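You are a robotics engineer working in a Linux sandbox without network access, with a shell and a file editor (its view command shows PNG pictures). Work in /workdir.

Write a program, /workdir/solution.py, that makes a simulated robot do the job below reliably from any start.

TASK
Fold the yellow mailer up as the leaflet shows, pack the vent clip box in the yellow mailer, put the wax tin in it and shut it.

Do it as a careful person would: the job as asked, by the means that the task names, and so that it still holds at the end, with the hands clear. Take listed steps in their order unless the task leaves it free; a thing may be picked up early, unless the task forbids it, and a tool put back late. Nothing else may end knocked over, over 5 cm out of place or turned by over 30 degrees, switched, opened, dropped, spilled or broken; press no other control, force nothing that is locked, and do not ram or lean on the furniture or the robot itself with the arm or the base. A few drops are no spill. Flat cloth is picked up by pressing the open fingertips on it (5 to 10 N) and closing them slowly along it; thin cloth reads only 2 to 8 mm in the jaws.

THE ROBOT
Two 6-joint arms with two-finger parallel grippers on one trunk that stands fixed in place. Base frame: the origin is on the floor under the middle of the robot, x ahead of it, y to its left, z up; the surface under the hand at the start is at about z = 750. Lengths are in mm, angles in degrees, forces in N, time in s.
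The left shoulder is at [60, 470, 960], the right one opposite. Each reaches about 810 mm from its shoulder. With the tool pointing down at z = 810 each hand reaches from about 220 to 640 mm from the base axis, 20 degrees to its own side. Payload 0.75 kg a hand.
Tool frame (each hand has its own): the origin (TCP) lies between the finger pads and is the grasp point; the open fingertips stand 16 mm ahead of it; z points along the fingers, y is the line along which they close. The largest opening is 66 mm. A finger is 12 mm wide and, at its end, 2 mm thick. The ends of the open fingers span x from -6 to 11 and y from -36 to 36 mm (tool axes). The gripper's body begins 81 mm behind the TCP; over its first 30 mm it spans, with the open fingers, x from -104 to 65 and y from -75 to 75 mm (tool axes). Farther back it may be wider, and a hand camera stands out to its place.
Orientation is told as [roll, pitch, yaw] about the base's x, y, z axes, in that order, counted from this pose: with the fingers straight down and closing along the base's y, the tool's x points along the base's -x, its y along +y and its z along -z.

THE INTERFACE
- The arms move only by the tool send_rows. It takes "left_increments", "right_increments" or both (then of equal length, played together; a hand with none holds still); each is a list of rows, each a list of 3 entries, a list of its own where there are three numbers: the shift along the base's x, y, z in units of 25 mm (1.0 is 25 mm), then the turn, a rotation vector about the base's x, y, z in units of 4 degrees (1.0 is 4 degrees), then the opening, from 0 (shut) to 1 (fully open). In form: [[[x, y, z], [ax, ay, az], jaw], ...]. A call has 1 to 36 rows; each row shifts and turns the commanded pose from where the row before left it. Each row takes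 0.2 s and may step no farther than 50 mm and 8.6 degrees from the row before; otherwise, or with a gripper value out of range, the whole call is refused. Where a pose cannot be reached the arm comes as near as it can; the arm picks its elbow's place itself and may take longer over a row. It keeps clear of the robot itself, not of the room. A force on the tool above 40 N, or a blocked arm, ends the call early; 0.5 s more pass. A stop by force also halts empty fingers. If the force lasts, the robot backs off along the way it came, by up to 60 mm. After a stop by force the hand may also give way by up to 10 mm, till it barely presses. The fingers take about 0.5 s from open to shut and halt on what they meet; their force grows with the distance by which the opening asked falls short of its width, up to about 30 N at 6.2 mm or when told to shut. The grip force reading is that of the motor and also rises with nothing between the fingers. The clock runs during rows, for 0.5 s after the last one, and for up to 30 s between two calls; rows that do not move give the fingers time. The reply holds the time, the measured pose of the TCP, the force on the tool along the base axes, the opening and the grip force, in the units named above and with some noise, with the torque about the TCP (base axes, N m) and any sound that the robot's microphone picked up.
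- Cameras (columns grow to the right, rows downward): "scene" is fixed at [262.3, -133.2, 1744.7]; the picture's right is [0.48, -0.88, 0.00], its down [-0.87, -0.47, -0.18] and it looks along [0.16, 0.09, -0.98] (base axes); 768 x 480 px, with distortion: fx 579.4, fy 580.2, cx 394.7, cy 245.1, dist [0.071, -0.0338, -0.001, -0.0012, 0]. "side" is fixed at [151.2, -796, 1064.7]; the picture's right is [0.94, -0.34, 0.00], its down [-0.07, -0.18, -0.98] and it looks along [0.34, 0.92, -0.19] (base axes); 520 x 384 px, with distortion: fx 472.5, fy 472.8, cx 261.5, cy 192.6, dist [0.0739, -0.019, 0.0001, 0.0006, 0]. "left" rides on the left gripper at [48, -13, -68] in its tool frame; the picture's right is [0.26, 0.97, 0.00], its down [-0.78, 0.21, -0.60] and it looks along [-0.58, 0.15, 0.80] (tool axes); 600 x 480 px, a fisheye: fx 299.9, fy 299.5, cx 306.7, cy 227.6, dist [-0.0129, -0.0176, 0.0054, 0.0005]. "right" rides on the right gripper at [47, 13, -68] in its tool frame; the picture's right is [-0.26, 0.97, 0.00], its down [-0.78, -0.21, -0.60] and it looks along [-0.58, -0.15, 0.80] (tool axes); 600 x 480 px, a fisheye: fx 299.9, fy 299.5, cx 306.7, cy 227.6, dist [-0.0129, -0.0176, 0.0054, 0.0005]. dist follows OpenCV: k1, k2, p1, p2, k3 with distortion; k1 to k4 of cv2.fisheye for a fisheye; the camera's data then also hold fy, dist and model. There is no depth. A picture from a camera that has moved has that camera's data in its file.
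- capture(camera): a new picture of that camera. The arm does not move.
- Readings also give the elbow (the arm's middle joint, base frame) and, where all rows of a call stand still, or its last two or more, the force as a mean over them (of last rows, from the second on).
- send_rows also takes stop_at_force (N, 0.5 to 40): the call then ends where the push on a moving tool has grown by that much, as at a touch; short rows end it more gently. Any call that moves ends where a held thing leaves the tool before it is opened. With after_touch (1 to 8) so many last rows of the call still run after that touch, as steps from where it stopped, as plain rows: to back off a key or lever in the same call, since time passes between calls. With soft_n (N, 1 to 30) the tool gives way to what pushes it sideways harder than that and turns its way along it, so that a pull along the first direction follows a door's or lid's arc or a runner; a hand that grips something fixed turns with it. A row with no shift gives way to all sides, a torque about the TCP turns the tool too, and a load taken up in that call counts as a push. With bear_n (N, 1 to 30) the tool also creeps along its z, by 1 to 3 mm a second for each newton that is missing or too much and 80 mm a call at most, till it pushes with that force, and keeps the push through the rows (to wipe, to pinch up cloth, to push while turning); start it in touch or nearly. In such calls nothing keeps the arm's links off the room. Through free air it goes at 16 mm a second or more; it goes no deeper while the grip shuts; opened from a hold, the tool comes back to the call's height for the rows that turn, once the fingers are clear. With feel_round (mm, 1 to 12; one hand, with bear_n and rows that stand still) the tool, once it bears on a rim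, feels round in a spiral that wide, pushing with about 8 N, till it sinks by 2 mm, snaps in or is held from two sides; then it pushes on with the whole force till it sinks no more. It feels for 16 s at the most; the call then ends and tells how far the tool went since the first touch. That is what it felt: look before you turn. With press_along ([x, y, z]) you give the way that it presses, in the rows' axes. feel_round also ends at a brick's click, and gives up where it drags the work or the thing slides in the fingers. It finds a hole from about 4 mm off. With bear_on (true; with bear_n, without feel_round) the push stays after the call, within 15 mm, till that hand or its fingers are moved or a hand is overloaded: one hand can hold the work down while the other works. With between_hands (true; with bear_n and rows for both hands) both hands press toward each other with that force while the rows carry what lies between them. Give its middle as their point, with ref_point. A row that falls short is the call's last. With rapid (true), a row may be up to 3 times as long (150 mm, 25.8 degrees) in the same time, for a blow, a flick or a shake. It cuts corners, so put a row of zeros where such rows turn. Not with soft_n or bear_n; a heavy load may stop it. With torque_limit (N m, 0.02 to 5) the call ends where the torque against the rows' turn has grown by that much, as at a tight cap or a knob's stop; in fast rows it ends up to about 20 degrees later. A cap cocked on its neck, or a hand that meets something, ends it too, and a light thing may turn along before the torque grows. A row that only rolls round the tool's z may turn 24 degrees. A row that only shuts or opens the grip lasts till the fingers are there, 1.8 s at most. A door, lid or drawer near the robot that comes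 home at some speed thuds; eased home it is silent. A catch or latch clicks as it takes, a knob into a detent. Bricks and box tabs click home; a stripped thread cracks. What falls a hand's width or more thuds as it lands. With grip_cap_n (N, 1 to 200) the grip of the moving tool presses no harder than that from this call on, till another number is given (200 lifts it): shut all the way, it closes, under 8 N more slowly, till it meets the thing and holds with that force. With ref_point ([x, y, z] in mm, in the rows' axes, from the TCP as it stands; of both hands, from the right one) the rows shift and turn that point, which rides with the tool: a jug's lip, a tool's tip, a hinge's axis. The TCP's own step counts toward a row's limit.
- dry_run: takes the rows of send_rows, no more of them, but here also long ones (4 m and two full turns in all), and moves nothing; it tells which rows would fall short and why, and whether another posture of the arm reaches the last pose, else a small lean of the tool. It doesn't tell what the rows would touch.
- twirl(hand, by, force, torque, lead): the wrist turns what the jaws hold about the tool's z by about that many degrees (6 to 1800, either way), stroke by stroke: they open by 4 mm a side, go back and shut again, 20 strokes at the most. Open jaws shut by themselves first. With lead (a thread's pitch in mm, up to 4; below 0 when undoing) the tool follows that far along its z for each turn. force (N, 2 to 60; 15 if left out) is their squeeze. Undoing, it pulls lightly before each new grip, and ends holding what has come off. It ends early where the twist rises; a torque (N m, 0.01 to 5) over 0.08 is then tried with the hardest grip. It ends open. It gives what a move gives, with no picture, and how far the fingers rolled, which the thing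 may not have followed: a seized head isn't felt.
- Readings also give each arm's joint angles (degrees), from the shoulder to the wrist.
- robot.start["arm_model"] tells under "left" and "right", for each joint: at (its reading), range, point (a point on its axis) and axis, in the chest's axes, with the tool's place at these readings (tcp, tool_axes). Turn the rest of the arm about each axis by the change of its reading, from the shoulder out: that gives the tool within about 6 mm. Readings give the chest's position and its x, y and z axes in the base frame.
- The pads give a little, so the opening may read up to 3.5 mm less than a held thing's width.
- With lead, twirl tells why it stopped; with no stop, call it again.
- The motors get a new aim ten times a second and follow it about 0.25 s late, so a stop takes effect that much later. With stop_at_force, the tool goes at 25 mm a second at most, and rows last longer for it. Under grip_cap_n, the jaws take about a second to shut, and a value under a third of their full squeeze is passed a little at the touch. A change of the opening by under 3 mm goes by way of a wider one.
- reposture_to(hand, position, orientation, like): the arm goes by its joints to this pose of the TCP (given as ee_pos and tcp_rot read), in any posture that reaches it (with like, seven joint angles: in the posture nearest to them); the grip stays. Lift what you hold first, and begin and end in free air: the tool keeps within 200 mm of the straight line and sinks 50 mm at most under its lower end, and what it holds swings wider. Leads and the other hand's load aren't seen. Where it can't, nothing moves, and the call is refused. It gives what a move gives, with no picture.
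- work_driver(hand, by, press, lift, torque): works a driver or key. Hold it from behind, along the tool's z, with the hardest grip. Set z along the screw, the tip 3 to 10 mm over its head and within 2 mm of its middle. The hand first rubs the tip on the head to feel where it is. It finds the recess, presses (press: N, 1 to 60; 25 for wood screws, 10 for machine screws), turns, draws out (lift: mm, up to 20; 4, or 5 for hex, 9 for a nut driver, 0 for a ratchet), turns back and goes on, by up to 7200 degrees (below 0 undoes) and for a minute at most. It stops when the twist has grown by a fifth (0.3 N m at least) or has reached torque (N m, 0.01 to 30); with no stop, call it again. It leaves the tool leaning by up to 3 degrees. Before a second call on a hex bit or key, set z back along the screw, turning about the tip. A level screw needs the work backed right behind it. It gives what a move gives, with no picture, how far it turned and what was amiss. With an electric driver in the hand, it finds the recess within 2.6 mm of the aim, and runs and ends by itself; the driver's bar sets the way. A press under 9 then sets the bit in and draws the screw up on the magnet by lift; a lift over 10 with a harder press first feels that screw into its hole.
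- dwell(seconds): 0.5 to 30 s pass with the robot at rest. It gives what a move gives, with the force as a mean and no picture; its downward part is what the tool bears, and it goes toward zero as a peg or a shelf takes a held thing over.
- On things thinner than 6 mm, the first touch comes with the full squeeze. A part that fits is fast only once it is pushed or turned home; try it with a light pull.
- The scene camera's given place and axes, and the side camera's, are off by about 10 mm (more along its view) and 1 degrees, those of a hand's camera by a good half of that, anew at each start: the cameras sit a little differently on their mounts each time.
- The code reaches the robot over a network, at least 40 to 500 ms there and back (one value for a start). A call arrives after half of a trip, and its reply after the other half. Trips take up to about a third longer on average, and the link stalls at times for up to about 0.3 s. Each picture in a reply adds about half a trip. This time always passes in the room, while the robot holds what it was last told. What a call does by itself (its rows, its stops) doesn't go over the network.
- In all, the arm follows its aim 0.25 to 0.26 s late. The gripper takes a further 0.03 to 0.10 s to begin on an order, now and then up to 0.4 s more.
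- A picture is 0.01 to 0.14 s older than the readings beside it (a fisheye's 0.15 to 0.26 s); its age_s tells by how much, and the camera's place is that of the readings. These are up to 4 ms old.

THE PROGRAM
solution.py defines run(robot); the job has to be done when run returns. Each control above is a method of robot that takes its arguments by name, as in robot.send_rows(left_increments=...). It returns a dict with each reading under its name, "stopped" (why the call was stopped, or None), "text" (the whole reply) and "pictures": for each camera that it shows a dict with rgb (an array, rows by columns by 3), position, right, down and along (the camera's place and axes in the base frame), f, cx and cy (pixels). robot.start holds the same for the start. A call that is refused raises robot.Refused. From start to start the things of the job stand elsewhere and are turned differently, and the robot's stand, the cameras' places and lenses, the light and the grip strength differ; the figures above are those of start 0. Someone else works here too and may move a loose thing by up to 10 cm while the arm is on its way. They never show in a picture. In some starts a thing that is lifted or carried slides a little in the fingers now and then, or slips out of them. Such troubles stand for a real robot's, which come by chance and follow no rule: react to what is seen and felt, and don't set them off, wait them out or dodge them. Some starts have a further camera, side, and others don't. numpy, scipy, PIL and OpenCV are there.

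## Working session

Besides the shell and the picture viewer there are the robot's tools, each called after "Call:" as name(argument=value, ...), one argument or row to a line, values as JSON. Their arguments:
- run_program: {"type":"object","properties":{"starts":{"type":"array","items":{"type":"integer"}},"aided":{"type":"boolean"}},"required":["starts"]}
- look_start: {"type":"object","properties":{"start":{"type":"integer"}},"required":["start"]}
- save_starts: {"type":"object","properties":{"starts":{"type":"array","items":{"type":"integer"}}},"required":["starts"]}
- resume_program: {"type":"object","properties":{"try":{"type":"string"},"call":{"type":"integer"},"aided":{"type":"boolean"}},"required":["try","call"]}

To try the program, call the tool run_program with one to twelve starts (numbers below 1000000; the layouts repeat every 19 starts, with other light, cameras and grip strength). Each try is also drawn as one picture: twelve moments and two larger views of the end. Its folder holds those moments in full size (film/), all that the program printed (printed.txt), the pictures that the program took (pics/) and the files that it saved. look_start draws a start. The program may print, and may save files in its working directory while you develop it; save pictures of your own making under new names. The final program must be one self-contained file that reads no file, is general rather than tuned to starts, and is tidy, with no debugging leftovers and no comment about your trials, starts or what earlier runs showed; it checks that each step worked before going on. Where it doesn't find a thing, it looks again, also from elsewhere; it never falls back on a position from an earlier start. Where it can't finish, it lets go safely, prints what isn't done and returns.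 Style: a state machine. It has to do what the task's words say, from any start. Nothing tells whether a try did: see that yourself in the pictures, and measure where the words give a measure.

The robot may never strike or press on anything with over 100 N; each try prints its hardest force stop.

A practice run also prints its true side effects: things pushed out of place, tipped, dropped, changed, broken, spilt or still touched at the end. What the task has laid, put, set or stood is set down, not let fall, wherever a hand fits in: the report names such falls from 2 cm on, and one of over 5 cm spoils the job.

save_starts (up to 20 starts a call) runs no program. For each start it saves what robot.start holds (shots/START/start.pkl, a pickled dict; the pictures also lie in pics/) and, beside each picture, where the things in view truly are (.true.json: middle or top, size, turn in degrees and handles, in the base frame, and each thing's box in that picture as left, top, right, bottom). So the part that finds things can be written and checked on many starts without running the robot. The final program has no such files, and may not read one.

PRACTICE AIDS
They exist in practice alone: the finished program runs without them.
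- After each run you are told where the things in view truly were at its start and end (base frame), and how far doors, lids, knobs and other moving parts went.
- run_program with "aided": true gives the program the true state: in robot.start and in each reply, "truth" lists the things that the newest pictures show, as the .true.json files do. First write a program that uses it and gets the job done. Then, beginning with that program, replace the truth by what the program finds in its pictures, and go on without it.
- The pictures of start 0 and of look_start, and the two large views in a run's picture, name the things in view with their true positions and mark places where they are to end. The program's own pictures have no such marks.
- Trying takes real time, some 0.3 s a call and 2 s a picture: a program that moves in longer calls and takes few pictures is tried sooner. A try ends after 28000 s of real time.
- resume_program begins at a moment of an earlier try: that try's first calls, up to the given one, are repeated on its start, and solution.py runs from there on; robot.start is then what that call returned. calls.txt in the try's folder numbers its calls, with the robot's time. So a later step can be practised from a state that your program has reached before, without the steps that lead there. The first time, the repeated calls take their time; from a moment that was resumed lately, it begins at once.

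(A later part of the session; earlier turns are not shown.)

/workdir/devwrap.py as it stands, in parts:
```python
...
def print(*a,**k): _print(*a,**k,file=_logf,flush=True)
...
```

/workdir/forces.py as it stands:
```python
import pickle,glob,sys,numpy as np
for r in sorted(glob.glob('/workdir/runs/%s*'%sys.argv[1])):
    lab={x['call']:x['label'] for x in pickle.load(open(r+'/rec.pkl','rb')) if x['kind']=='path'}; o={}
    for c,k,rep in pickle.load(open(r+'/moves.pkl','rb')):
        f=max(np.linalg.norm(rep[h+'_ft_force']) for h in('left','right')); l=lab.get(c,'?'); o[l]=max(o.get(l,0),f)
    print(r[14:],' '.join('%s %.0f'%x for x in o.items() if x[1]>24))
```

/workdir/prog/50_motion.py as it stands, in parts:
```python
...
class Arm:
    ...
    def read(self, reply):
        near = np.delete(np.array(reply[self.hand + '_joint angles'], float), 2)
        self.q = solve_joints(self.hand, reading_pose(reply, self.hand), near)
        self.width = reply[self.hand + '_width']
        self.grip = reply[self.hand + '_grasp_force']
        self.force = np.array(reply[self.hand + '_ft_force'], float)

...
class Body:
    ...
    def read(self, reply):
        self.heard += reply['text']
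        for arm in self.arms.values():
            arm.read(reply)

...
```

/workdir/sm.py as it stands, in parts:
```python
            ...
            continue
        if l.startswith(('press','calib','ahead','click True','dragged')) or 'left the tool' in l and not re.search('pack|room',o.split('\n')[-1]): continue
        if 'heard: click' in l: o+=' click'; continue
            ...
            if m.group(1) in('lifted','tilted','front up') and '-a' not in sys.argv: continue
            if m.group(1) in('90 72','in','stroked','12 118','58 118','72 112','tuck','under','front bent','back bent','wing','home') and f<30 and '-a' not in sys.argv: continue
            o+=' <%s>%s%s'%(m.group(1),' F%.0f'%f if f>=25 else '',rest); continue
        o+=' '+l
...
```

Call:
run_program(
  starts=[4,2,3,5,9,11],
  aided=true,
)

```text
start 4: the program ran to its end; ended at 812 s after 327 calls; force stops 0; side effects: none; picture: runs/053_start4/film.png
truly, at the start (base frame, mm): yellow mailer middle [378.0, 115.0, 751.0], turned -75.0 degrees; vent clip box middle [420.0, 338.0, 758.0], turned 91.0 degrees; yellow mailer inside top [382.0, 116.0, 753.0], turned -75.0 degrees; wax tin middle [339.0, -185.0, 758.0], turned 13.0 degrees; yellow mailer right front ear middle [336.0, -11.0, 751.0], turned to -0.0 degrees (shut 90.0, open 0.0); yellow mailer right outer wall middle [411.0, -4.0, 751.0], turned to -0.0 degrees (shut 90.0, open 0.0); yellow mailer right wall top middle [419.0, -35.0, 751.0], turned to -0.0 degrees (shut 90.0, open 0.0); yellow mailer right inner wall middle [428.0, -66.0, 751.0], turned to -0.0 degrees (shut 90.0, open 0.0); yellow mailer front wall middle [305.0, 95.0, 751.0], turned to 0.0 degrees (shut 90.0, open 0.0); yellow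 mailer right back ear middle [479.0, 29.0, 751.0], turned to 0.0 degrees (shut 90.0, open 0.0); yellow mailer back wall middle [451.0, 135.0, 751.0], turned to -0.0 degrees (shut 90.0, open 0.0); yellow mailer right lid wing middle [550.0, 55.0, 751.0], turned to 0.0 degrees (shut 90.0, open 0.0); yellow mailer left front ear middle [277.0, 201.0, 751.0], turned to -0.0 degrees (shut 90.0, open 0.0); yellow mailer lid middle [523.0, 155.0, 751.0], turned to -0.0 degrees (shut 90.0, open 0.0); yellow mailer left outer wall middle [345.0, 233.0, 751.0], turned to -0.0 degrees (shut 90.0, open 0.0); yellow mailer left back ear middle [420.0, 241.0, 751.0], turned to 0.0 degrees (shut 90.0, open 0.0)
truly, at the end (base frame, mm): yellow mailer middle [268.0, 95.0, 797.0], turned -72.0 degrees; vent clip box middle [563.0, 293.0, 758.0], turned 171.0 degrees; yellow mailer inside top [270.0, 96.0, 794.0], turned -72.0 degrees; wax tin middle [553.0, -186.0, 758.0], turned 14.0 degrees; yellow mailer left inner wall middle [293.0, 227.0, 809.0], turned to 59.4 degrees (shut 90.0, open 0.0); yellow mailer left front ear middle [263.0, 189.0, 832.0], turned to 87.4 degrees (shut 90.0, open 0.0); yellow mailer left wall top middle [266.0, 239.0, 805.0], turned to 36.0 degrees (shut 90.0, open 0.0); yellow mailer left outer wall middle [251.0, 211.0, 801.0], turned to 41.6 degrees (shut 90.0, open 0.0); yellow mailer right inner wall middle [328.0, -83.0, 798.0], turned to 1.2 degrees (shut 90.0, open 0.0); yellow mailer left lid wing middle [343.0, 227.0, 752.0], turned to 1.1 degrees (shut 90.0, open 0.0); yellow mailer left back ear middle [275.0, 193.0, 772.0], turned to 86.0 degrees (shut 90.0, open 0.0); yellow mailer front wall middle [286.0, 101.0, 852.0], turned to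 82.7 degrees (shut 90.0, open 0.0); yellow mailer right wall top middle [316.0, -53.0, 798.0], turned to 1.1 degrees (shut 90.0, open 0.0); yellow mailer right outer wall middle [306.0, -22.0, 797.0], turned to 1.0 degrees (shut 90.0, open 0.0); yellow mailer lid middle [375.0, 129.0, 752.0], turned to -0.0 degrees (shut 90.0, open 0.0); yellow mailer tuck flap middle [442.0, 151.0, 752.0], turned to 0.0 degrees (shut 90.0, open 0.0)
truly, parts that move: yellow mailer right front ear turns from 90 (shut) to 0 (open) degrees: -0 at the start, -11.3 to 143.6 on the way, 78.9 at the end; yellow mailer right outer wall turns from 90 (shut) to 0 (open) degrees: -0 at the start, -0.1 to 3.4 on the way, 1 at the end; yellow mailer right wall top turns from 90 (shut) to 0 (open) degrees: -0 at the start, -1.3 to 1.1 on the way, 1.1 at the end; yellow mailer right inner wall turns from 90 (shut) to 0 (open) degrees: -0 at the start, -0 to 1.5 on the way, 1.2 at the end; yellow mailer front wall turns from 90 (shut) to 0 (open) degrees: 0 at the start, 0 to 141.9 on the way, 82.7 at the end; yellow mailer right back ear turns from 90 (shut) to 0 (open) degrees: 0 at the start, -5 to 141 on the way, 71.6 at the end; yellow mailer back wall turns from 90 (shut) to 0 (open) degrees: -0 at the start, -0 to 138.1 on the way, 79.7 at the end; yellow mailer right lid wing turns from 90 (shut) to 0 (open) degrees: 0 at the start, 0 to 1.4 on the way, 0.9 at the end

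start 2: the program ran to its end; ended at 836 s after 365 calls; force stops 1, the hardest at 44 N; side effects: none; picture: runs/053_start2/film.png
truly, at the start (base frame, mm): yellow mailer middle [349.0, 65.0, 751.0], turned -106.0 degrees; vent clip box middle [538.0, 235.0, 758.0], turned 8.0 degrees; yellow mailer inside top [353.0, 64.0, 753.0], turned -106.0 degrees; wax tin middle [555.0, -213.0, 758.0], turned -40.0 degrees; yellow mailer left wall top middle [391.0, 215.0, 751.0], turned to -0.0 degrees (shut 90.0, open 0.0); yellow mailer left inner wall middle [400.0, 245.0, 751.0], turned to -0.0 degrees (shut 90.0, open 0.0); yellow mailer left outer wall middle [382.0, 183.0, 751.0], turned to -0.0 degrees (shut 90.0, open 0.0); yellow mailer left back ear middle [451.0, 150.0, 751.0], turned to 0.0 degrees (shut 90.0, open 0.0); yellow mailer left front ear middle [307.0, 191.0, 751.0], turned to -0.0 degrees (shut 90.0, open 0.0); yellow mailer left lid wing middle [521.0, 123.0, 751.0], turned to 0.0 degrees (shut 90.0, open 0.0); yellow mailer back wall middle [422.0, 44.0, 751.0], turned to -0.0 degrees (shut 90.0, open 0.0); yellow mailer front wall middle [276.0, 85.0, 751.0], turned to 0.0 degrees (shut 90.0, open 0.0); yellow mailer lid middle [494.0, 24.0, 751.0], turned to -0.0 degrees (shut 90.0, open 0.0); pivot cap middle [315.0, 465.0, 756.0], turned -90.0 degrees; yellow mailer tuck flap middle [562.0, 4.0, 751.0], turned to -0.0 degrees (shut 90.0, open 0.0); orange cloth middle [497.0, 490.0, 757.0]
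truly, at the end (base frame, mm): yellow mailer middle [326.0, 6.0, 751.0], turned -94.0 degrees; vent clip box middle [337.0, 45.0, 761.0], turned -7.0 degrees; yellow mailer inside top [330.0, 5.0, 753.0], turned -94.0 degrees; wax tin middle [334.0, -23.0, 761.0], turned -56.0 degrees; green cloth middle [308.0, -416.0, 769.0]; pivot cap middle [315.0, 465.0, 756.0], turned -90.0 degrees; yellow mailer left wall top middle [332.0, 96.0, 811.0], turned to 80.9 degrees (shut 90.0, open 0.0); yellow mailer right wall top middle [321.0, -85.0, 811.0], turned to 79.7 degrees (shut 90.0, open 0.0); pink cloth middle [461.0, -438.0, 764.0]; spoiler middle [315.0, 550.0, 758.0], turned -90.0 degrees; yellow mailer left front ear middle [305.0, 97.0, 780.0], turned to 89.4 degrees (shut 90.0, open 0.0); yellow mailer left outer wall middle [332.0, 99.0, 781.0], turned to 89.6 degrees (shut 90.0, open 0.0); yellow mailer left inner wall middle [332.0, 92.0, 783.0], turned to 98.3 degrees (shut 90.0, open 0.0); yellow mailer left lid wing middle [333.0, 85.0, 787.0], turned to 95.0 degrees (shut 90.0, open 0.0); yellow mailer right outer wall middle [321.0, -88.0, 781.0], turned to 89.6 degrees (shut 90.0, open 0.0); yellow mailer left back ear middle [358.0, 94.0, 779.0], turned to 89.4 degrees (shut 90.0, open 0.0)
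truly, parts that move: yellow mailer left wall top turns from 90 (shut) to 0 (open) degrees: -0 at the start, -1.3 to 98.3 on the way, 80.9 at the end; yellow mailer left inner wall turns from 90 (shut) to 0 (open) degrees: -0 at the start, -0 to 99.3 on the way, 98.3 at the end; yellow mailer left outer wall turns from 90 (shut) to 0 (open) degrees: -0 at the start, -0.1 to 90.4 on the way, 89.6 at the end; yellow mailer left back ear turns from 90 (shut) to 0 (open) degrees: 0 at the start, -5.5 to 144.4 on the way, 89.4 at the end; yellow mailer left front ear turns from 90 (shut) to 0 (open) degrees: -0 at the start, -14.2 to 153 on the way, 89.4 at the end; yellow mailer left lid wing turns from 90 (shut) to 0 (open) degrees: 0 at the start, 0 to 161 on the way, 95 at the end; yellow mailer back wall turns from 90 (shut) to 0 (open) degrees: -0 at the start, -0 to 138.4 on the way, 91.3 at the end; yellow mailer front wall turns from 90 (shut) to 0 (open) degrees: 0 at the start, 0 to 143.3 on the way, 89.1 at the end

start 3: the program ran to its end; ended at 229 s after 126 calls; force stops 0; side effects: none; picture: runs/053_start3/film.png
truly, at the start (base frame, mm): yellow mailer middle [349.0, 2.0, 751.0], turned -70.0 degrees; vent clip box middle [565.0, 209.0, 758.0], turned 127.0 degrees; yellow mailer inside top [353.0, 4.0, 753.0], turned -70.0 degrees; wax tin middle [460.0, -253.0, 758.0], turned 92.0 degrees; blue helmet middle [446.0, 690.0, 879.0], turned -90.0 degrees; yellow mailer right front ear middle [317.0, -127.0, 751.0], turned to -0.0 degrees (shut 90.0, open 0.0); yellow mailer right outer wall middle [391.0, -114.0, 751.0], turned to -0.0 degrees (shut 90.0, open 0.0); yellow mailer right wall top middle [402.0, -144.0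, 751.0], turned to -0.0 degrees (shut 90.0, open 0.0); yellow mailer right inner wall middle [413.0, -175.0, 751.0], turned to -0.0 degrees (shut 90.0, open 0.0); yellow mailer front wall middle [278.0, -24.0, 751.0], turned to 0.0 degrees (shut 90.0, open 0.0); yellow mailer right back ear middle [457.0, -76.0, 751.0], turned to 0.0 degrees (shut 90.0, open 0.0); yellow mailer back wall middle [421.0, 28.0, 751.0], turned to -0.0 degrees (shut 90.0, open 0.0); yellow mailer right lid wing middle [526.0, -44.0, 751.0], turned to 0.0 degrees (shut 90.0, open 0.0); pivot cap middle [380.0, 465.0, 756.0], turned -90.0 degrees; yellow mailer left front ear middle [242.0, 80.0, 751.0], turned to -0.0 degrees (shut 90.0, open 0.0); spoiler middle [315.0, 450.0, 758.0], turned -90.0 degrees
truly, at the end (base frame, mm): yellow mailer middle [334.0, 23.0, 752.0], turned -89.0 degrees; vent clip box middle [565.0, 209.0, 758.0], turned 127.0 degrees; yellow mailer inside top [338.0, 23.0, 753.0], turned -89.0 degrees; wax tin middle [557.0, -210.0, 758.0], turned 93.0 degrees; yellow mailer left outer wall middle [333.0, 146.0, 752.0], turned to 0.1 degrees (shut 90.0, open 0.0); yellow mailer left front ear middle [259.0, 132.0, 752.0], turned to 0.1 degrees (shut 90.0, open 0.0); yellow mailer left wall top middle [333.0, 178.0, 752.0], turned to 0.1 degrees (shut 90.0, open 0.0); yellow mailer left back ear middle [408.0, 133.0, 752.0], turned to 0.2 degrees (shut 90.0, open 0.0); yellow mailer front wall middle [259.0, 22.0, 752.0], turned to 0.1 degrees (shut 90.0, open 0.0); yellow mailer back wall middle [411.0, 23.0, 751.0], turned to 0.0 degrees (shut 90.0, open 0.0); yellow mailer left inner wall middle [333.0, 210.0, 752.0], turned to -0.0 degrees (shut 90.0, open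 0.0); yellow mailer right inner wall middle [336.0, -165.0, 752.0], turned to -0.0 degrees (shut 90.0, open 0.0); yellow mailer left lid wing middle [483.0, 127.0, 752.0], turned to 0.1 degrees (shut 90.0, open 0.0); yellow mailer lid middle [485.0, 24.0, 752.0], turned to 0.0 degrees (shut 90.0, open 0.0); yellow mailer right wall top middle [336.0, -133.0, 752.0], turned to 0.2 degrees (shut 90.0, open 0.0); yellow mailer right outer wall middle [336.0, -100.0, 752.0], turned to 0.1 degrees (shut 90.0, open 0.0)
truly, parts that move: yellow mailer right front ear turns from 90 (shut) to 0 (open) degrees: -0 at the start, -0 to 0.1 on the way, 0 at the end; yellow mailer right outer wall turns from 90 (shut) to 0 (open) degrees: -0 at the start, -0 to 0.4 on the way, 0.1 at the end; yellow mailer right wall top turns from 90 (shut) to 0 (open) degrees: -0 at the start, -0 to 0.2 on the way, 0.2 at the end; yellow mailer right inner wall turns from 90 (shut) to 0 (open) degrees: -0 at the start, -0 to -0 on the way, -0 at the end; yellow mailer front wall turns from 90 (shut) to 0 (open) degrees: 0 at the start, 0 to 0.1 on the way, 0.1 at the end; yellow mailer right back ear turns from 90 (shut) to 0 (open) degrees: 0 at the start, -0.1 to 0.2 on the way, 0.2 at the end; yellow mailer back wall turns from 90 (shut) to 0 (open) degrees: -0 at the start, -0 to 0.1 on the way, 0 at the end; yellow mailer right lid wing turns from 90 (shut) to 0 (open) degrees: 0 at the start, 0 to 0.1 on the way, 0.1 at the end

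start 5: the program ran to its end; ended at 682 s after 337 calls; force stops 1, the hardest at 41 N; side effects: none; picture: runs/053_start5/film.png
truly, at the start (base frame, mm): yellow mailer middle [381.0, 16.0, 751.0], turned -115.0 degrees; vent clip box middle [557.0, 190.0, 758.0], turned -39.0 degrees; yellow mailer inside top [385.0, 14.0, 753.0], turned -115.0 degrees; wax tin middle [381.0, -228.0, 758.0], turned -19.0 degrees; yellow mailer left front ear middle [360.0, 147.0, 751.0], turned to -0.0 degrees (shut 90.0, open 0.0); yellow mailer left wall top middle [447.0, 157.0, 751.0], turned to -0.0 degrees (shut 90.0, open 0.0); yellow mailer left inner wall middle [461.0, 186.0, 751.0], turned to -0.0 degrees (shut 90.0, open 0.0); yellow mailer left outer wall middle [433.0, 127.0, 751.0], turned to -0.0 degrees (shut 90.0, open 0.0); yellow mailer right inner wall middle [302.0, -154.0, 751.0], turned to -0.0 degrees (shut 90.0, open 0.0); yellow mailer right wall top middle [315.0, -125.0, 751.0], turned to -0.0 degrees (shut 90.0, open 0.0); yellow mailer right outer wall middle [329.0, -96.0, 751.0], turned to -0.0 degrees (shut 90.0, open 0.0); yellow mailer front wall middle [313.0, 48.0, 751.0], turned to 0.0 degrees (shut 90.0, open 0.0); pivot cap middle [315.0, 365.0, 756.0], turned -90.0 degrees; yellow mailer right back ear middle [402.0, -115.0, 751.0], turned to 0.0 degrees (shut 90.0, open 0.0); yellow mailer left back ear middle [495.0, 84.0, 751.0], turned to 0.0 degrees (shut 90.0, open 0.0); yellow mailer right front ear middle [267.0, -52.0, 751.0], turned to -0.0 degrees (shut 90.0, open 0.0)
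truly, at the end (base frame, mm): yellow mailer middle [271.0, 55.0, 797.0], turned -85.0 degrees; vent clip box middle [556.0, 229.0, 758.0], turned -11.0 degrees; yellow mailer inside top [274.0, 55.0, 793.0], turned -85.0 degrees; wax tin middle [552.0, -201.0, 758.0], turned -19.0 degrees; yellow mailer left wall top middle [302.0, 196.0, 807.0], turned to 38.3 degrees (shut 90.0, open 0.0); yellow mailer left inner wall middle [323.0, 175.0, 811.0], turned to 64.9 degrees (shut 90.0, open 0.0); yellow mailer left front ear middle [287.0, 147.0, 834.0], turned to 89.3 degrees (shut 90.0, open 0.0); yellow mailer left outer wall middle [281.0, 172.0, 801.0], turned to 41.4 degrees (shut 90.0, open 0.0); yellow mailer right inner wall middle [289.0, -132.0, 798.0], turned to 0.9 degrees (shut 90.0, open 0.0); yellow mailer right wall top middle [285.0, -100.0, 797.0], turned to 0.8 degrees (shut 90.0, open 0.0); yellow mailer left back ear middle [302.0, 150.0, 772.0], turned to 84.2 degrees (shut 90.0, open 0.0); yellow mailer left lid wing middle [377.0, 167.0, 752.0], turned to 1.4 degrees (shut 90.0, open 0.0); yellow mailer right outer wall middle [282.0, -68.0, 797.0], turned to 0.9 degrees (shut 90.0, open 0.0); yellow mailer right front ear middle [301.0, -34.0, 834.0], turned to 88.0 degrees (shut 90.0, open 0.0); yellow mailer front wall middle [288.0, 56.0, 853.0], turned to 81.5 degrees (shut 90.0, open 0.0); pivot cap middle [315.0, 365.0, 756.0], turned -90.0 degrees
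truly, parts that move: yellow mailer left front ear turns from 90 (shut) to 0 (open) degrees: -0 at the start, -13.5 to 155.4 on the way, 89.3 at the end; yellow mailer left wall top turns from 90 (shut) to 0 (open) degrees: -0 at the start, -1.4 to 73.1 on the way, 38.3 at the end; yellow mailer left inner wall turns from 90 (shut) to 0 (open) degrees: -0 at the start, -0 to 112.1 on the way, 64.9 at the end; yellow mailer left outer wall turns from 90 (shut) to 0 (open) degrees: -0 at the start, -0.1 to 90.4 on the way, 41.4 at the end; yellow mailer right inner wall turns from 90 (shut) to 0 (open) degrees: -0 at the start, -0 to 1.2 on the way, 0.9 at the end; yellow mailer right wall top turns from 90 (shut) to 0 (open) degrees: -0 at the start, -1.1 to 0.9 on the way, 0.8 at the end; yellow mailer right outer wall turns from 90 (shut) to 0 (open) degrees: -0 at the start, -0.1 to 1 on the way, 0.9 at the end; yellow mailer front wall turns from 90 (shut) to 0 (open) degrees: 0 at the start, 0 to 143 on the way, 81.5 at the end

start 9: the program ran to its end; ended at 927 s after 409 calls; force stops 0; side effects: none; picture: runs/053_start9/film.png
truly, at the start (base frame, mm): yellow mailer middle [367.0, -27.0, 751.0], turned -109.0 degrees; vent clip box middle [343.0, 211.0, 758.0], turned 36.0 degrees; yellow mailer inside top [371.0, -29.0, 753.0], turned -109.0 degrees; wax tin middle [520.0, -273.0, 758.0], turned 160.0 degrees; yellow mailer right back ear middle [401.0, -156.0, 751.0], turned to 0.0 degrees (shut 90.0, open 0.0); yellow mailer right outer wall middle [326.0, -144.0, 751.0], turned to -0.0 degrees (shut 90.0, open 0.0); yellow mailer right wall top middle [315.0, -175.0, 751.0], turned to -0.0 degrees (shut 90.0, open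 0.0); yellow mailer right inner wall middle [305.0, -205.0, 751.0], turned to -0.0 degrees (shut 90.0, open 0.0); yellow mailer right lid wing middle [474.0, -174.0, 751.0], turned to 0.0 degrees (shut 90.0, open 0.0); yellow mailer back wall middle [439.0, -53.0, 751.0], turned to -0.0 degrees (shut 90.0, open 0.0); yellow mailer right front ear middle [260.0, -107.0, 751.0], turned to -0.0 degrees (shut 90.0, open 0.0); yellow mailer lid middle [509.0, -77.0, 751.0], turned to -0.0 degrees (shut 90.0, open 0.0); yellow mailer front wall middle [296.0, -2.0, 751.0], turned to 0.0 degrees (shut 90.0, open 0.0); yellow mailer tuck flap middle [576.0, -101.0, 751.0], turned to -0.0 degrees (shut 90.0, open 0.0); yellow mailer left front ear middle [333.0, 101.0, 751.0], turned to -0.0 degrees (shut 90.0, open 0.0); yellow mailer left back ear middle [474.0, 52.0, 751.0], turned to 0.0 degrees (shut 90.0, open 0.0)
truly, at the end (base frame, mm): yellow mailer middle [329.0, -30.0, 751.0], turned -91.0 degrees; vent clip box middle [335.0, 10.0, 761.0], turned -2.0 degrees; yellow mailer inside top [333.0, -30.0, 753.0], turned -91.0 degrees; wax tin middle [335.0, -57.0, 761.0], turned 149.0 degrees; pivot cap middle [315.0, 365.0, 756.0], turned -90.0 degrees; spoiler middle [315.0, 450.0, 758.0], turned -90.0 degrees; yellow mailer right wall top middle [328.0, -121.0, 811.0], turned to 78.9 degrees (shut 90.0, open 0.0); pivot cap middle [380.0, 465.0, 756.0], turned -90.0 degrees; green cloth middle [308.0, -516.0, 769.0]; yellow mailer right outer wall middle [328.0, -124.0, 781.0], turned to 89.6 degrees (shut 90.0, open 0.0); yellow mailer right front ear middle [301.0, -120.0, 780.0], turned to 89.4 degrees (shut 90.0, open 0.0); yellow mailer right inner wall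 middle [328.0, -117.0, 783.0], turned to 100.3 degrees (shut 90.0, open 0.0); yellow mailer right lid wing middle [330.0, -110.0, 787.0], turned to 95.6 degrees (shut 90.0, open 0.0); yellow mailer right back ear middle [353.0, -121.0, 779.0], turned to 89.4 degrees (shut 90.0, open 0.0); orange cloth middle [497.0, 390.0, 757.0]; yellow mailer left wall top middle [331.0, 60.0, 811.0], turned to 79.1 degrees (shut 90.0, open 0.0)
truly, parts that move: yellow mailer right back ear turns from 90 (shut) to 0 (open) degrees: 0 at the start, -6.7 to 144.3 on the way, 89.4 at the end; yellow mailer right outer wall turns from 90 (shut) to 0 (open) degrees: -0 at the start, -0.2 to 90.4 on the way, 89.6 at the end; yellow mailer right wall top turns from 90 (shut) to 0 (open) degrees: -0 at the start, -1.1 to 86 on the way, 78.9 at the end; yellow mailer right inner wall turns from 90 (shut) to 0 (open) degrees: -0 at the start, -0 to 108.8 on the way, 100.3 at the end; yellow mailer right lid wing turns from 90 (shut) to 0 (open) degrees: 0 at the start, 0 to 163.3 on the way, 95.6 at the end; yellow mailer back wall turns from 90 (shut) to 0 (open) degrees: -0 at the start, -0 to 139.1 on the way, 91.2 at the end; yellow mailer right front ear turns from 90 (shut) to 0 (open) degrees: -0 at the start, -17.7 to 149.8 on the way, 89.4 at the end; yellow mailer lid turns from 90 (shut) to 0 (open) degrees: -0 at the start, -0.2 to 91.8 on the way, 91.8 at the end

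start 11: the program ran to its end; ended at 822 s after 391 calls; force stops 1, the hardest at 43 N; side effects: none; picture: runs/053_start11/film.png
truly, at the start (base frame, mm): yellow mailer middle [351.0, -79.0, 751.0], turned -87.0 degrees; vent clip box middle [490.0, 161.0, 758.0], turned -86.0 degrees; yellow mailer inside top [355.0, -79.0, 753.0], turned -87.0 degrees; wax tin middle [498.0, -309.0, 758.0], turned -136.0 degrees; yellow mailer left outer wall middle [345.0, 44.0, 751.0], turned to -0.0 degrees (shut 90.0, open 0.0); yellow mailer left wall top middle [343.0, 77.0, 751.0], turned to -0.0 degrees (shut 90.0, open 0.0); yellow mailer left inner wall middle [341.0, 108.0, 751.0], turned to -0.0 degrees (shut 90.0, open 0.0); yellow mailer left back ear middle [420.0, 35.0, 751.0], turned to 0.0 degrees (shut 90.0, open 0.0); yellow mailer left front ear middle [271.0, 27.0, 751.0], turned to -0.0 degrees (shut 90.0, open 0.0); yellow mailer back wall middle [428.0, -75.0, 751.0], turned to -0.0 degrees (shut 90.0, open 0.0); yellow mailer front wall middle [276.0, -83.0, 751.0], turned to 0.0 degrees (shut 90.0, open 0.0); yellow mailer left lid wing middle [496.0, 32.0, 751.0], turned to 0.0 degrees (shut 90.0, open 0.0); yellow mailer right front ear middle [283.0, -193.0, 751.0], turned to -0.0 degrees (shut 90.0, open 0.0); yellow mailer right outer wall middle [358.0, -202.0, 751.0], turned to -0.0 degrees (shut 90.0, open 0.0); yellow mailer right wall top middle [360.0, -235.0, 751.0], turned to -0.0 degrees (shut 90.0, open 0.0); yellow mailer right inner wall middle [362.0, -267.0, 751.0], turned to -0.0 degrees (shut 90.0, open 0.0)
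truly, at the end (base frame, mm): yellow mailer middle [333.0, -31.0, 751.0], turned -92.0 degrees; vent clip box middle [336.0, 8.0, 761.0], turned -1.0 degrees; yellow mailer inside top [337.0, -31.0, 753.0], turned -92.0 degrees; wax tin middle [336.0, -62.0, 761.0], turned -149.0 degrees; pivot cap middle [315.0, 315.0, 756.0], turned -90.0 degrees; spoiler middle [315.0, 400.0, 758.0], turned -90.0 degrees; pivot cap middle [380.0, 415.0, 756.0], turned -90.0 degrees; yellow mailer right wall top middle [331.0, -121.0, 811.0], turned to 80.8 degrees (shut 90.0, open 0.0); yellow mailer right outer wall middle [331.0, -125.0, 781.0], turned to 89.6 degrees (shut 90.0, open 0.0); yellow mailer right front ear middle [304.0, -120.0, 780.0], turned to 89.4 degrees (shut 90.0, open 0.0); yellow mailer right inner wall middle [331.0, -118.0, 783.0], turned to 98.4 degrees (shut 90.0, open 0.0); yellow mailer right lid wing middle [333.0, -111.0, 787.0], turned to 95.5 degrees (shut 90.0, open 0.0); yellow mailer right back ear middle [357.0, -122.0, 779.0], turned to 89.4 degrees (shut 90.0, open 0.0); orange cloth middle [497.0, 340.0, 757.0]; green cloth middle [308.0, -566.0, 769.0]; yellow mailer left wall top middle [336.0, 59.0, 811.0], turned to 81.7 degrees (shut 90.0, open 0.0)
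truly, parts that move: yellow mailer left outer wall turns from 90 (shut) to 0 (open) degrees: -0 at the start, -0.1 to 90.4 on the way, 89.6 at the end; yellow mailer left wall top turns from 90 (shut) to 0 (open) degrees: -0 at the start, -1.4 to 90.6 on the way, 81.7 at the end; yellow mailer left inner wall turns from 90 (shut) to 0 (open) degrees: -0 at the start, -0 to 105.3 on the way, 97.5 at the end; yellow mailer left back ear turns from 90 (shut) to 0 (open) degrees: 0 at the start, -5 to 143.9 on the way, 89.4 at the end; yellow mailer left front ear turns from 90 (shut) to 0 (open) degrees: -0 at the start, -16.3 to 154.4 on the way, 89.4 at the end; yellow mailer back wall turns from 90 (shut) to 0 (open) degrees: -0 at the start, -0 to 138.1 on the way, 91.2 at the end; yellow mailer front wall turns from 90 (shut) to 0 (open) degrees: 0 at the start, 0 to 144 on the way, 88.9 at the end; yellow mailer left lid wing turns from 90 (shut) to 0 (open) degrees: 0 at the start, 0 to 161.3 on the way, 95.2 at the end
```

```bash
cd /workdir; python3 - <<'E'
s=open('sm.py').read()
s=s.replace("""            o+=' <%s>""","""            if m.group(1) in('90 72','in','stroked','12 118','58 118','72 112','tuck','under','front bent','back bent','wing','home') and f<30 and '-a' not in sys.argv: continue
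            o+=' <%s>""").replace("if l.startswith(('calib',","if l.startswith(('press','calib',")
s=s.replace("print(o[1:])","print(o[1:] if '-a' in sys.argv else re.sub(r'(\\d+)\\.(\\w{1,2})\\w*?_(\\w)\\w*@',r'\\1\\2\\3@',o[1:]).replace('\\n',' ; '))")
open('sm.py','w').write(s)
E
python3 sm.py 053; python3 forces.py 053
```

```text
## 053_start11
1.survey@0 off [-1.7 -5.5] edge 255 blank [351 -79 3] ; 2mar@25 aside vent clip box [491. 153. -88.] [556. 190.] ; 3mar@49 ; 4plb@51 |[-1 -75 2] |[6 -7 1] ; 5plb@68 |[5 -6 1] |[1 -0 0] ; 6lif@85 ! 92 right hand out of reach, approached as far as the arm can: row 5 (row 5: the arm would meet the robot's body; short by 4.0 mm and 0.0 degrees) |[4 -3 0] F 35 ; 7lib@99 |[-1 3 -0] F 34 B 38 ; 8stf@116 |[0 3 -0] F 85 B 38 ; 9stb@125 |[-1 3 -1] F 84 B 81 ; 10rie@135 |[0 3 -0] F 76 B 81 RFE 91 ; 11rie@144 |[0 2 -0] F 76 B 72 RBE 88 ; 12lee@153 ! 157 stopped in row 4 (right hand): the force on the tool passed its limit at 43 N (the readings are from after the stop); the commanded pose is now the measured one While folding the left ears: a move ended early (stopped in row 4 (right hand): the force on the tool passed its limit at 43 N (the readings are from after the stop); the commanded pose is now the measured one). ; 13lee@157 |[2 3 -0] F 76 B 72 LFE -3 RFE 90 RBE 88 <front ear> M[2 2 -0] LFE 154 |[4 5 -1] F 76 B 72 LFE 95 ; 14lee@176 |[4 6 -1] F 76 B 71 LBE 88 ; 15les@185 |[6 7 -1] F 76 B 72 |[7 -8 -0] F 76 B 72 |[8 -8 -1] F 87 B 81 RFE 106(102) RBE 101 click <rolled> M[0 -8 1] F 86 B 82 LT 83 RFE 92 RBE 87 |[5 -16 2] F 84 B 81 RFE 93(88) RBE 88 ; 16ris@226 click <rolled> M[2 0 0] F? 83 B? 81 RT 82 |[6 -17 2] ; 17pab@251 |[6 -16 2] |[5 -14 1] packed [-0.5 32.4 -0.9] ; 18pat@284 |[4 -14 1] 301 tin right [342 -50 0] 0.64 true[342 -50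 839 33] |[4 -17 1] packed [  1.7 -28.3  -1.3] ; 19riw@315 |[1 -13 1] |[-3 -11 -0] RW 95 |[-4 -12 -0] ; 20lew@340 |[-8 -17 -1] RW 102(96) |[-12 -20 1] LW 95 RW 106(96) ; 21fot@357 |[-18 -23 -0] TUCK 49 RW 109(96) ; 22shl@370 <squared> M[-2 -3 -2] F 89 B 91 LID 92 TUCK 88 RW 96 |[-17 -27 -3] LID 115 TUCK 112 RW 109(96) ; 23.retire@390 The mailer is folded, packed and shut. end t822
## 053_start2
1.survey@0 off [ 5.6 -0.7] edge 260 blank [349 64 -16] ; 2mar@25 26 box scene [544 230 0] 0.75 true[544 234 758 8] ; 3plb@27 |[0 35 -16] TILT[-0 0 -3] |[-0 4 -2] ; 4plb@44 |[-1 4 -2] |[-0 2 -1] TILT[0 -0 -2] ; 5lif@61 |[1 0 -0] F 35 ; 6lib@73 |[-3 4 -0] F 34 B 39 ; 7stf@88 |[-2 4 -0] F 84 B 38 ; 8stb@97 |[-2 4 -1] e[2 0 0] F 83 B 82 ; 9rie@107 |[-2 4 -1] e[2 0 -0] F 77 B 81 RFE 87 ; 10rie@116 |[-1 4 -1] e[2 0 -0] F 77 B 72 RBE 88 ; 11lee@125 ! 129 stopped in row 4 (right hand): the force on the tool passed its limit at 44 N (the readings are from after the stop); the commanded pose is now the measured one While folding the left ears: a move ended early (stopped in row 4 (right hand): the force on the tool passed its limit at 44 N (the readings are from after the stop); the commanded pose is now the measured one). ; 12lee@129 |[-1 4 -1] F 78 B 72 LFE -1 RFE 88 RBE 86 |[2 7 -1] F 75 B 72 LFE 99(91) ; 13lee@148 |[3 7 -1] F 75 B 72 LFE 98(91) LBE 90 ; 14les@157 |[3 7 -1] F 75 B 72 LFE 97(91) |[6 -9 -1] F 76 B 71 |[5 -9 -1] e[1 2 -0] F 88 B 88 RFE 105 RBE 101 click <rolled> M[-0 -7 1] F 87 B 89 LT 81 RFE 109 RBE 110 |[5 -16 1] F 81 B 82 LT 76(81) RFE 87 RBE 86 ; 15ris@197 click <rolled> F? 81 B? 81 RT 81 |[6 -15 1] RO 96(90) ; 16pab@222 223 box scene [544 230 2] 0.77 true[544 234 758 8] |[6 -15 1] |[6 -14 1] packed [ 1.6 29.8 -1.1] ; 17pat@255 |[6 -16 1] |[5 -14 2] e[2 1 0] packed [  5.1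 -26.9  -1.8] ; 18riw@289 |[3 -9 2] e[3 1 0] B 86(82) LID 0(6) |[-0 -7 -0] e[4 1 -0] B 86(82) LID 0(5) RW 87(96) |[-2 -6 0] e[2 1 0] ; 19lew@314 |[-5 -11 -0] e[2 1 0] LID 0(5) |[-10 -14 2] e[2 0 0] LW 95 RW 105(96) ; 20fot@333 |[-24 -20 -2] e[2 1 0] TUCK 51 RW 106(96) ; 21shl@346 <squared> M[-2 -4 -2] F 89 B 91 LID 92 TUCK 88 RW 95 |[-21 -24 -4] e[2 1 -0] LID 89 TUCK 88 RW 106(95) ; 22.retire@364 The mailer is folded, packed and shut. end t836
## 053_start3
1.survey@0 off [ 5.5 -0.9] edge 258 blank [349 2 20] ; 2mar@25 aside wax tin [ 463.3 -255.     0. ] [ 558. -214.] ; 3mar@47 ; 4plb@49 |[2 -0 19] |[3 -6 3] ; 5plb@68 |[3 -6 2] |[0 -1 1] TILT[0 -0 3] ; 6lif@85 ! 91 right hand out of reach, approached as far as the arm can: row 5 (row 5: the arm would meet the robot's body; short by 3.0 mm and 0.0 degrees) ! 92 right hand out of reach, approached as far as the arm can: row 1 (row 1: the arm would meet the robot's body; short by 7.0 mm and 1.0 degrees) While creasing the front wall: a move ended early (the hand did not get there). ; 7lif@92 While creasing the front wall: a move ended early (the hand did not get there). ; 8lif@95 |[-4 6 0] ! 107 right hand out of reach, approached as far as the arm can: row 3 (row 3: the arm would meet the robot's body; short by 6.0 mm and 0.0 degrees) ! 108 right hand out of reach, approached as far as the arm can: row 1 (row 1: the arm would meet the robot's body; short by 11.0 mm and 1.0 degrees) While creasing the front wall: a move ended early (the hand did not get there). ; 9lif@108 While creasing the front wall: a move ended early (the hand did not get there). ; 10lif@111 |[-8 15 0] ! 122 right hand out of reach, approached as far as the arm can: row 3 (row 3: the arm would meet the robot's body; short by 4.0 mm and 0.0 degrees) ! 123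 right hand out of reach, approached as far as the arm can: row 1 (row 1: the arm would meet the robot's body; short by 10.0 mm and 1.0 degrees) While creasing the front wall: a move ended early (the hand did not get there). While letting go: a move ended early (the hand did not get there). Not done: creasing the front wall, creasing the back wall, standing the front wall up, standing the back wall up, folding the right ears, folding the left ears, folding the left side, folding the right side, packing the vent clip box, packing the wax tin, folding the right wing, folding the left wing, folding the tuck, shutting the lid, taking the hands away. end t229
## 053_start4
1.survey@0 off [ 3.5 -1.3] edge 257 blank [378 115 15] ; 2mar@25 aside vent clip box [423.8 334.5 -90. ] [564. 294.] ; 3mar@49 aside wax tin [ 342.8 -186.     0. ] [ 558. -186.] ; 4mar@70 72 tin scene [496 -398 0] 0.71 true[557 -187 758 14] ; 5plb@72 |[29 84 15] TILT[-0 0 -2] |[12 9 2] ; 6plb@90 |[12 9 2] |[5 0 1] ; 7plb@106 |[5 0 1] |[-0 0 1] ; 8lif@123 |[2 -1 1] F 35 ; 9lib@137 |[-2 2 0] F 36 B 38 ; 10stf@154 |[0 2 1] F 84 B 38 ; 11stb@163 |[-1 2 0] F 83 B 82 ; 12rie@173 |[-1 2 0] F 77 B 81 RFE 88 ; 13rie@182 |[-0 2 1] F 77 B 72 RBE 87 ; 14lee@191 |[0 3 0] F 75 B 72 LFE 89 ; 15lee@205 |[1 3 0] F 75 B 72 LBE 88 ; 16les@214 |[1 3 0] F 76 B 72 |[5 -12 0] F 77 B 72 |[5 -12 0] F 91 B 85 RFE 107 RBE 101 <rolled> M[1 -7 1] F 90 B 85 LT 73 LI 107 RBE 106 <rolled> F 87 B? 81 LT 72 LI 109 RFE 85 RBE 78 <rolled> M[-2 5 2] F 86 B? 80 LT 71 LI 109 RFE 80 RBE 71 click False | q0.08[-32 126 -43] e[67 45 -60] TILT[47 -0 80] F 79 B 75 LO 90(42) LT 82(36) LI 98(59) RFE 85 RBE 85 | q0.14[5 -35 19] e[53 -120 1] TILT[47 -0 80] F 92(83) B 85 LO -8(42) LT -1(36) LI 24(59) RFE 85 RBE 85 | q0.17[1 -23 19] e[53 -107 1] TILT[47 -0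 80] F 90(83) B 85 LO 17(42) LT 82(36) LI 98(59) RFE 84(79) RBE 85 While folding the left side: the mailer is not seen as expected. ; 17les@273 | q0.15[4 -11 20] e[59 -97 2] TILT[47 -0 80] F 73(83) B 125 LFE 14(87) LBE 90 LO -14(42) LT 23(36) LI 47(59) RFE 86 RBE 83 | q0.12[-46 127 -37] e[54 50 -54] TILT[47 -0 80] F 88(83) B 8 LFE 61(87) LBE -0(86) LO 95(42) LT 91(36) LI 103(59) RFE 85 RBE 68 | q0.10[-40 126 -38] e[59 47 -56] TILT[47 -0 80] F 92(83) B 10 LFE 104(87) LBE 4(86) LO 131(42) LT 91(36) LI 103(59) RFE 89(79) RBE 81 While folding the left side: the mailer is not seen as expected. ; 18les@286 | q0.10[12 -4 12] e[70 -93 -6] TILT[47 -0 80] F 60(83) B 129 LFE 31(87) LBE 90 LO 74(42) LT 82(36) LI 98(59) RFE 85 RBE 85 | q0.12[-48 129 -38] e[53 53 -56] TILT[47 -0 80] F 92(83) B 8 LFE 65(87) LBE 3(86) LO 95(42) LT 81(36) LI 98(59) RFE 85 RBE 74 | q0.09[-56 95 -36] e[35 22 -54] TILT[47 -0 80] F 80 B 79 LFE 105(87) LBE 90 LO 57(42) LT 82(36) LI 98(59) RFE 85(79) RBE 83 While folding the left side: the mailer is not seen as expected. ; 19les@299 | q0.09[-41 132 -42] e[60 53 -59] TILT[47 -0 80] F 75(83) B 7 LFE 91 LBE 5(86) LO 151(42) LT 82(36) LI 98(59) RFE 85 RBE 71 | q0.15[3 -19 20] e[56 -104 3] TILT[47 -0 80] F 77(83) B 132 LFE 6(87) LBE 90 LO 2(42) LT -14(36) LI 16(59) RFE 89 RBE 85 | q0.07[22 -2 17] e[80 -94 -1] TILT[47 -0 80] F 49(83) B 135 LFE 90 LBE 90 LO 47(42) LT 94(36) LI 115(59) RFE 85(79) RBE 85 While folding the left side: the mailer is not seen as expected. ; 20les@312 | q0.06[-43 120 -42] e[55 42 -60] TILT[47 -0 80] F 81 B 5 LFE 61(87) LBE 11(86) LO 105(42) LT 82(36) LI 98(59) RFE 85 RBE 80 | q0.12[-48 132 -37] e[54 56 -55] TILT[47 -0 80] F 95(83) B -7 LFE 67(87) LBE 14(86) LO 98(42) LT 83(36) LI 98(59) RFE 74 RBE 62 | q0.15[-20 116 -42] e[76 31 -60] TILT[47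 -0 80] F 61(83) B 78 LFE 101(87) LBE 40(86) LO 103(42) LT 81(36) LI 98(59) RFE 77 RBE 65 While folding the left side: the mailer is not seen as expected. Not done: folding the left side, folding the right side, packing the vent clip box, packing the wax tin, folding the right wing, folding the left wing, folding the tuck, shutting the lid, taking the hands away. end t812
## 053_start5
1.survey@0 off [2.6 3.7] edge 256 blank [381 16 -25] ; 2mar@25 aside vent clip box [557.1 193.5 -42. ] [556. 234.] ; 3mar@48 49 box scene [554 231 -10] 0.72 true[558 234 758 -11] aside wax tin [ 384.6 -225.     0. ] [ 556. -196.] ; 4mar@68 69 box scene [554 231 -10] 0.72 true[558 234 758 -11] ; 5plb@70 |[33 -0 -25] |[20 8 -10] ; 6plb@89 |[20 8 -11] |[4 1 -2] ; 7plb@106 |[4 1 -2] |[0 0 -0] ; 8lif@124 |[3 -1 0] F 34 ; 9lib@138 |[-1 4 -1] F 35 B 37 ; 10stf@155 |[2 3 -0] F 84 B 37 ; 11stb@164 |[1 3 -0] F 84 B 81 ; 12rie@174 |[1 3 -0] F 77 B 81 RFE 91 ; 13rie@183 |[2 3 -0] F 76 B 72 RBE 87 ; 14lee@192 ! 196 stopped in row 4 (right hand): the force on the tool passed its limit at 41 N (the readings are from after the stop); the commanded pose is now the measured one While folding the left ears: a move ended early (stopped in row 4 (right hand): the force on the tool passed its limit at 41 N (the readings are from after the stop); the commanded pose is now the measured one). ; 15lee@196 |[2 3 -0] F 77 B 72 LFE 0 RFE 91 RBE 84 <front ear> M[4 3 -0] LFE 155 |[7 7 -0] F 75 B 72 LFE 95 ; 16lee@215 |[8 7 -1] F 75 B 72 LBE 89 ; 17les@224 |[8 8 -1] F 75 B 72 |[9 -3 -0] F 76 B 72 |[11 -2 -0] F 91 B 82 RFE 104 RBE 103(89) <rolled> M[-1 -7 -1] F 91 B 82 LT 68 LI 112 RBE 84 <rolled> F 91 B? 81 LT 68 LI 112 RFE 88 RBE 81 <rolled> M[-2 1 -0] F 87 B? 81 LT 72 LI 108 RFE 88 RBE 77 click False | q0.11[-42 69 -53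] e[39 27 -57] TILT[47 0 77] F 96(82) B 81 LBE 90(84) LO 65(41) LT 52(38) LI 73(65) RFE 85 RBE 85 | q0.07[-11 -10 1] e[63 -54 -4] TILT[47 0 77] F 91 B 69 LBE 90(84) LO -7(41) LT 90(38) LI 99(65) RFE 85 RBE 85 | q0.05[22 1 -10] e[97 -46 -15] TILT[47 0 77] F 95(82) B 87 LBE 90(84) LO 15(41) LT 96(38) LI 99(65) RFE 83(88) RBE 85 While folding the left side: the mailer is not seen as expected. ; 18les@283 | q0.14[-35 77 -53] e[47 35 -58] TILT[47 0 77] F 145(82) B 73 LFE 63(89) LBE 70(84) LO 79(41) LT 98(38) LI 114(65) RFE 85 RBE 86 | q0.19[-21 -2 6] e[54 -45 1] TILT[47 0 77] F 75(82) B 128 LFE 7(89) LBE 90(84) LO 1(41) LT 37 LI 58(65) RFE 75 RBE 85 | q0.11[-26 75 -41] e[55 32 -46] TILT[47 0 77] F 68(82) B 14 LFE 94(89) LBE 2(84) LO 90(41) LT 81(38) LI 98(65) RFE 85 RBE 65 While folding the left side: the mailer is not seen as expected. ; 19les@296 | q0.16[-37 88 -60] e[46 46 -65] TILT[47 0 77] F 144(82) B 72 LFE 67(89) LBE 40(84) LO 89(41) LT 97(38) LI 112(65) RFE 85 RBE 85 | q0.19[-20 -1 6] e[54 -44 1] TILT[47 0 77] F 75 B 128 LFE 7(89) LBE 90(84) LO 7(41) LT 33(38) LI 59(65) RFE 25(88) RBE 85 | q0.07[-34 79 -44] e[47 36 -49] TILT[47 0 77] F 78 B 4 LFE 93 LBE 12(84) LO 99(41) LT 100(38) LI 109(65) RFE 85 RBE 60 While folding the left side: the mailer is not seen as expected. ; 20les@309 | q0.18[-25 -9 6] e[49 -52 1] TILT[47 0 77] F 76(82) B 126 LFE 13(89) LBE 90(84) LO 27(41) LT 61(38) LI 87(65) RFE 85 RBE 81 | q0.20[-20 -2 6] e[55 -46 1] TILT[47 0 77] F 75 B 128 LFE 7(89) LBE 90(84) LO -0(41) LT 35 LI 60(65) RFE 30(88) RBE 85 | q0.08[-5 22 -2] e[71 -22 -7] TILT[47 0 77] F 56(82) B 128 LFE 90 LBE 90(84) LO 66(41) LT 82(38) LI 98(65) RFE 81(88) RBE 85 While folding the left side: the mailer is not seen as expected. ; 21les@322 | q0.15[-25 -17 6] e[49 -60 1] TILT[47 0 77] F 75(82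) B 126 LFE 53(89) LBE 90(84) LO 94(41) LT 82(38) LI 98(65) RFE 85 RBE 83 | q0.22[-21 -11 6] e[53 -54 1] TILT[47 0 77] F 79 B 127 LFE 5(89) LBE 90(84) LO 3(41) LT 30(38) LI 51(65) RFE 61(88) RBE 85 | q0.10[-24 74 -41] e[57 31 -46] TILT[47 0 77] F 67(82) B 16 LFE 88 LBE -0(84) LO 85(41) LT 93(38) LI 109(65) RFE 85 RBE 65 While folding the left side: the mailer is not seen as expected. Not done: folding the left side, folding the right side, packing the vent clip box, packing the wax tin, folding the right wing, folding the left wing, folding the tuck, shutting the lid, taking the hands away. end t682
## 053_start9
1.survey@0 off [ 3.7 -0.1] edge 258 blank [367 -27 -19] ; 2mar@25 aside vent clip box [345.1 208.5  34. ] [558. 204.] While making room: the vent clip box is not in the fingers. ; 3mar@39 |[18 -17 -19] 48 box scene [335 294 56] 0.71 true[336 299 758 53] aside vent clip box [334.6 294.   56. ] [558. 204.] ; 4mar@67 ; 5plb@69 |[18 -17 -19] |[13 6 -4] ; 6plb@88 |[13 6 -4] |[-1 -2 0] ; 7lif@106 |[1 -3 1] F 37 ; 8lib@120 |[-3 1 -0] F 37 B 38 ; 9stf@137 |[-1 1 0] F 85 B 38 ; 10stb@146 |[-2 1 -0] F 84 B 82 ; 11rie@156 |[-2 1 0] F 77 B 82 RFE 91 ; 12rie@165 |[-1 1 0] F 77 B 73 RBE 87 ; 13lee@174 <front ear> M[3 1 -0] LFE 151 |[2 4 -0] F 76 B 73 LFE 93 ; 14lee@188 |[3 4 -0] F 76 B 71 LFE 94(89) LBE 89 ; 15les@197 |[4 4 -1] F 76 B 71 |[6 -10 -0] F 78 B 71 |[6 -10 -0] F 85 B 84 RFE 108 RBE 104 click <rolled> M[-0 -6 1] F 86 B 85 LT 81 |[5 -16 1] F 81 B 80 LT 73(81) RFE 91 RBE 87 ; 16ris@238 click <rolled> M[4 2 1] F? 81 B? 80 RT 80 |[12 -14 2] RT 78 ; 17pab@265 |[12 -14 2] |[10 -11 1] packed [ 2.8 31.7 -1.1] ; 18pat@297 |[11 -12 1] 318 tin right [347 -47 0] 0.61 true[350 -47 840 -29] |[9 -10 2] packed [  5.9 -26.8  -1.9] ; 19riw@332 |[6 -4 2] e[2 1 0] B 86(82) LID 0(6) |[3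 -3 -0] e[4 2 0] B 87(82) LID 0(5) RW 97 |[0 -3 0] ; 20lew@354 |[-2 -10 0] e[3 0 0] LID 0(4) RW 103(96) |[-7 -12 2] e[2 -0 1] LW 96 ; 21fot@374 |[-21 -19 -1] TUCK 50 RW 101(96) ; 22shl@388 <squared> M[-1 -2 -1] F 89 B 91 LID 92 TUCK 88 RW 96 |[-19 -20 -1] LID 90 TUCK 84 RW 101(96) ; 23.retire@408 The mailer is folded, packed and shut. end t927
053_start11 ? 30 lift_front 29 lift_back 32 stand_front 32 stand_back 31 right_ears 31 left_ears 35 right_side 28
053_start2 ? 30 lift_front 29 lift_back 32 stand_front 31 stand_back 30 right_ears 30 left_ears 34
053_start3 place_blank 27 lift_front 30
053_start4 ? 35 place_blank 26 lift_front 31 lift_back 35 stand_front 35 stand_back 35 right_ears 35 left_ears 37 left_side 25
053_start5 ? 31 place_blank 28 lift_front 28 lift_back 34 stand_front 33 stand_back 31 right_ears 30 left_ears 37 left_side 27
053_start9 ? 31 place_blank 29 lift_front 29 lift_back 35 stand_front 32 stand_back 30 right_ears 31 left_ears 37 left_side 27 right_side 31
```

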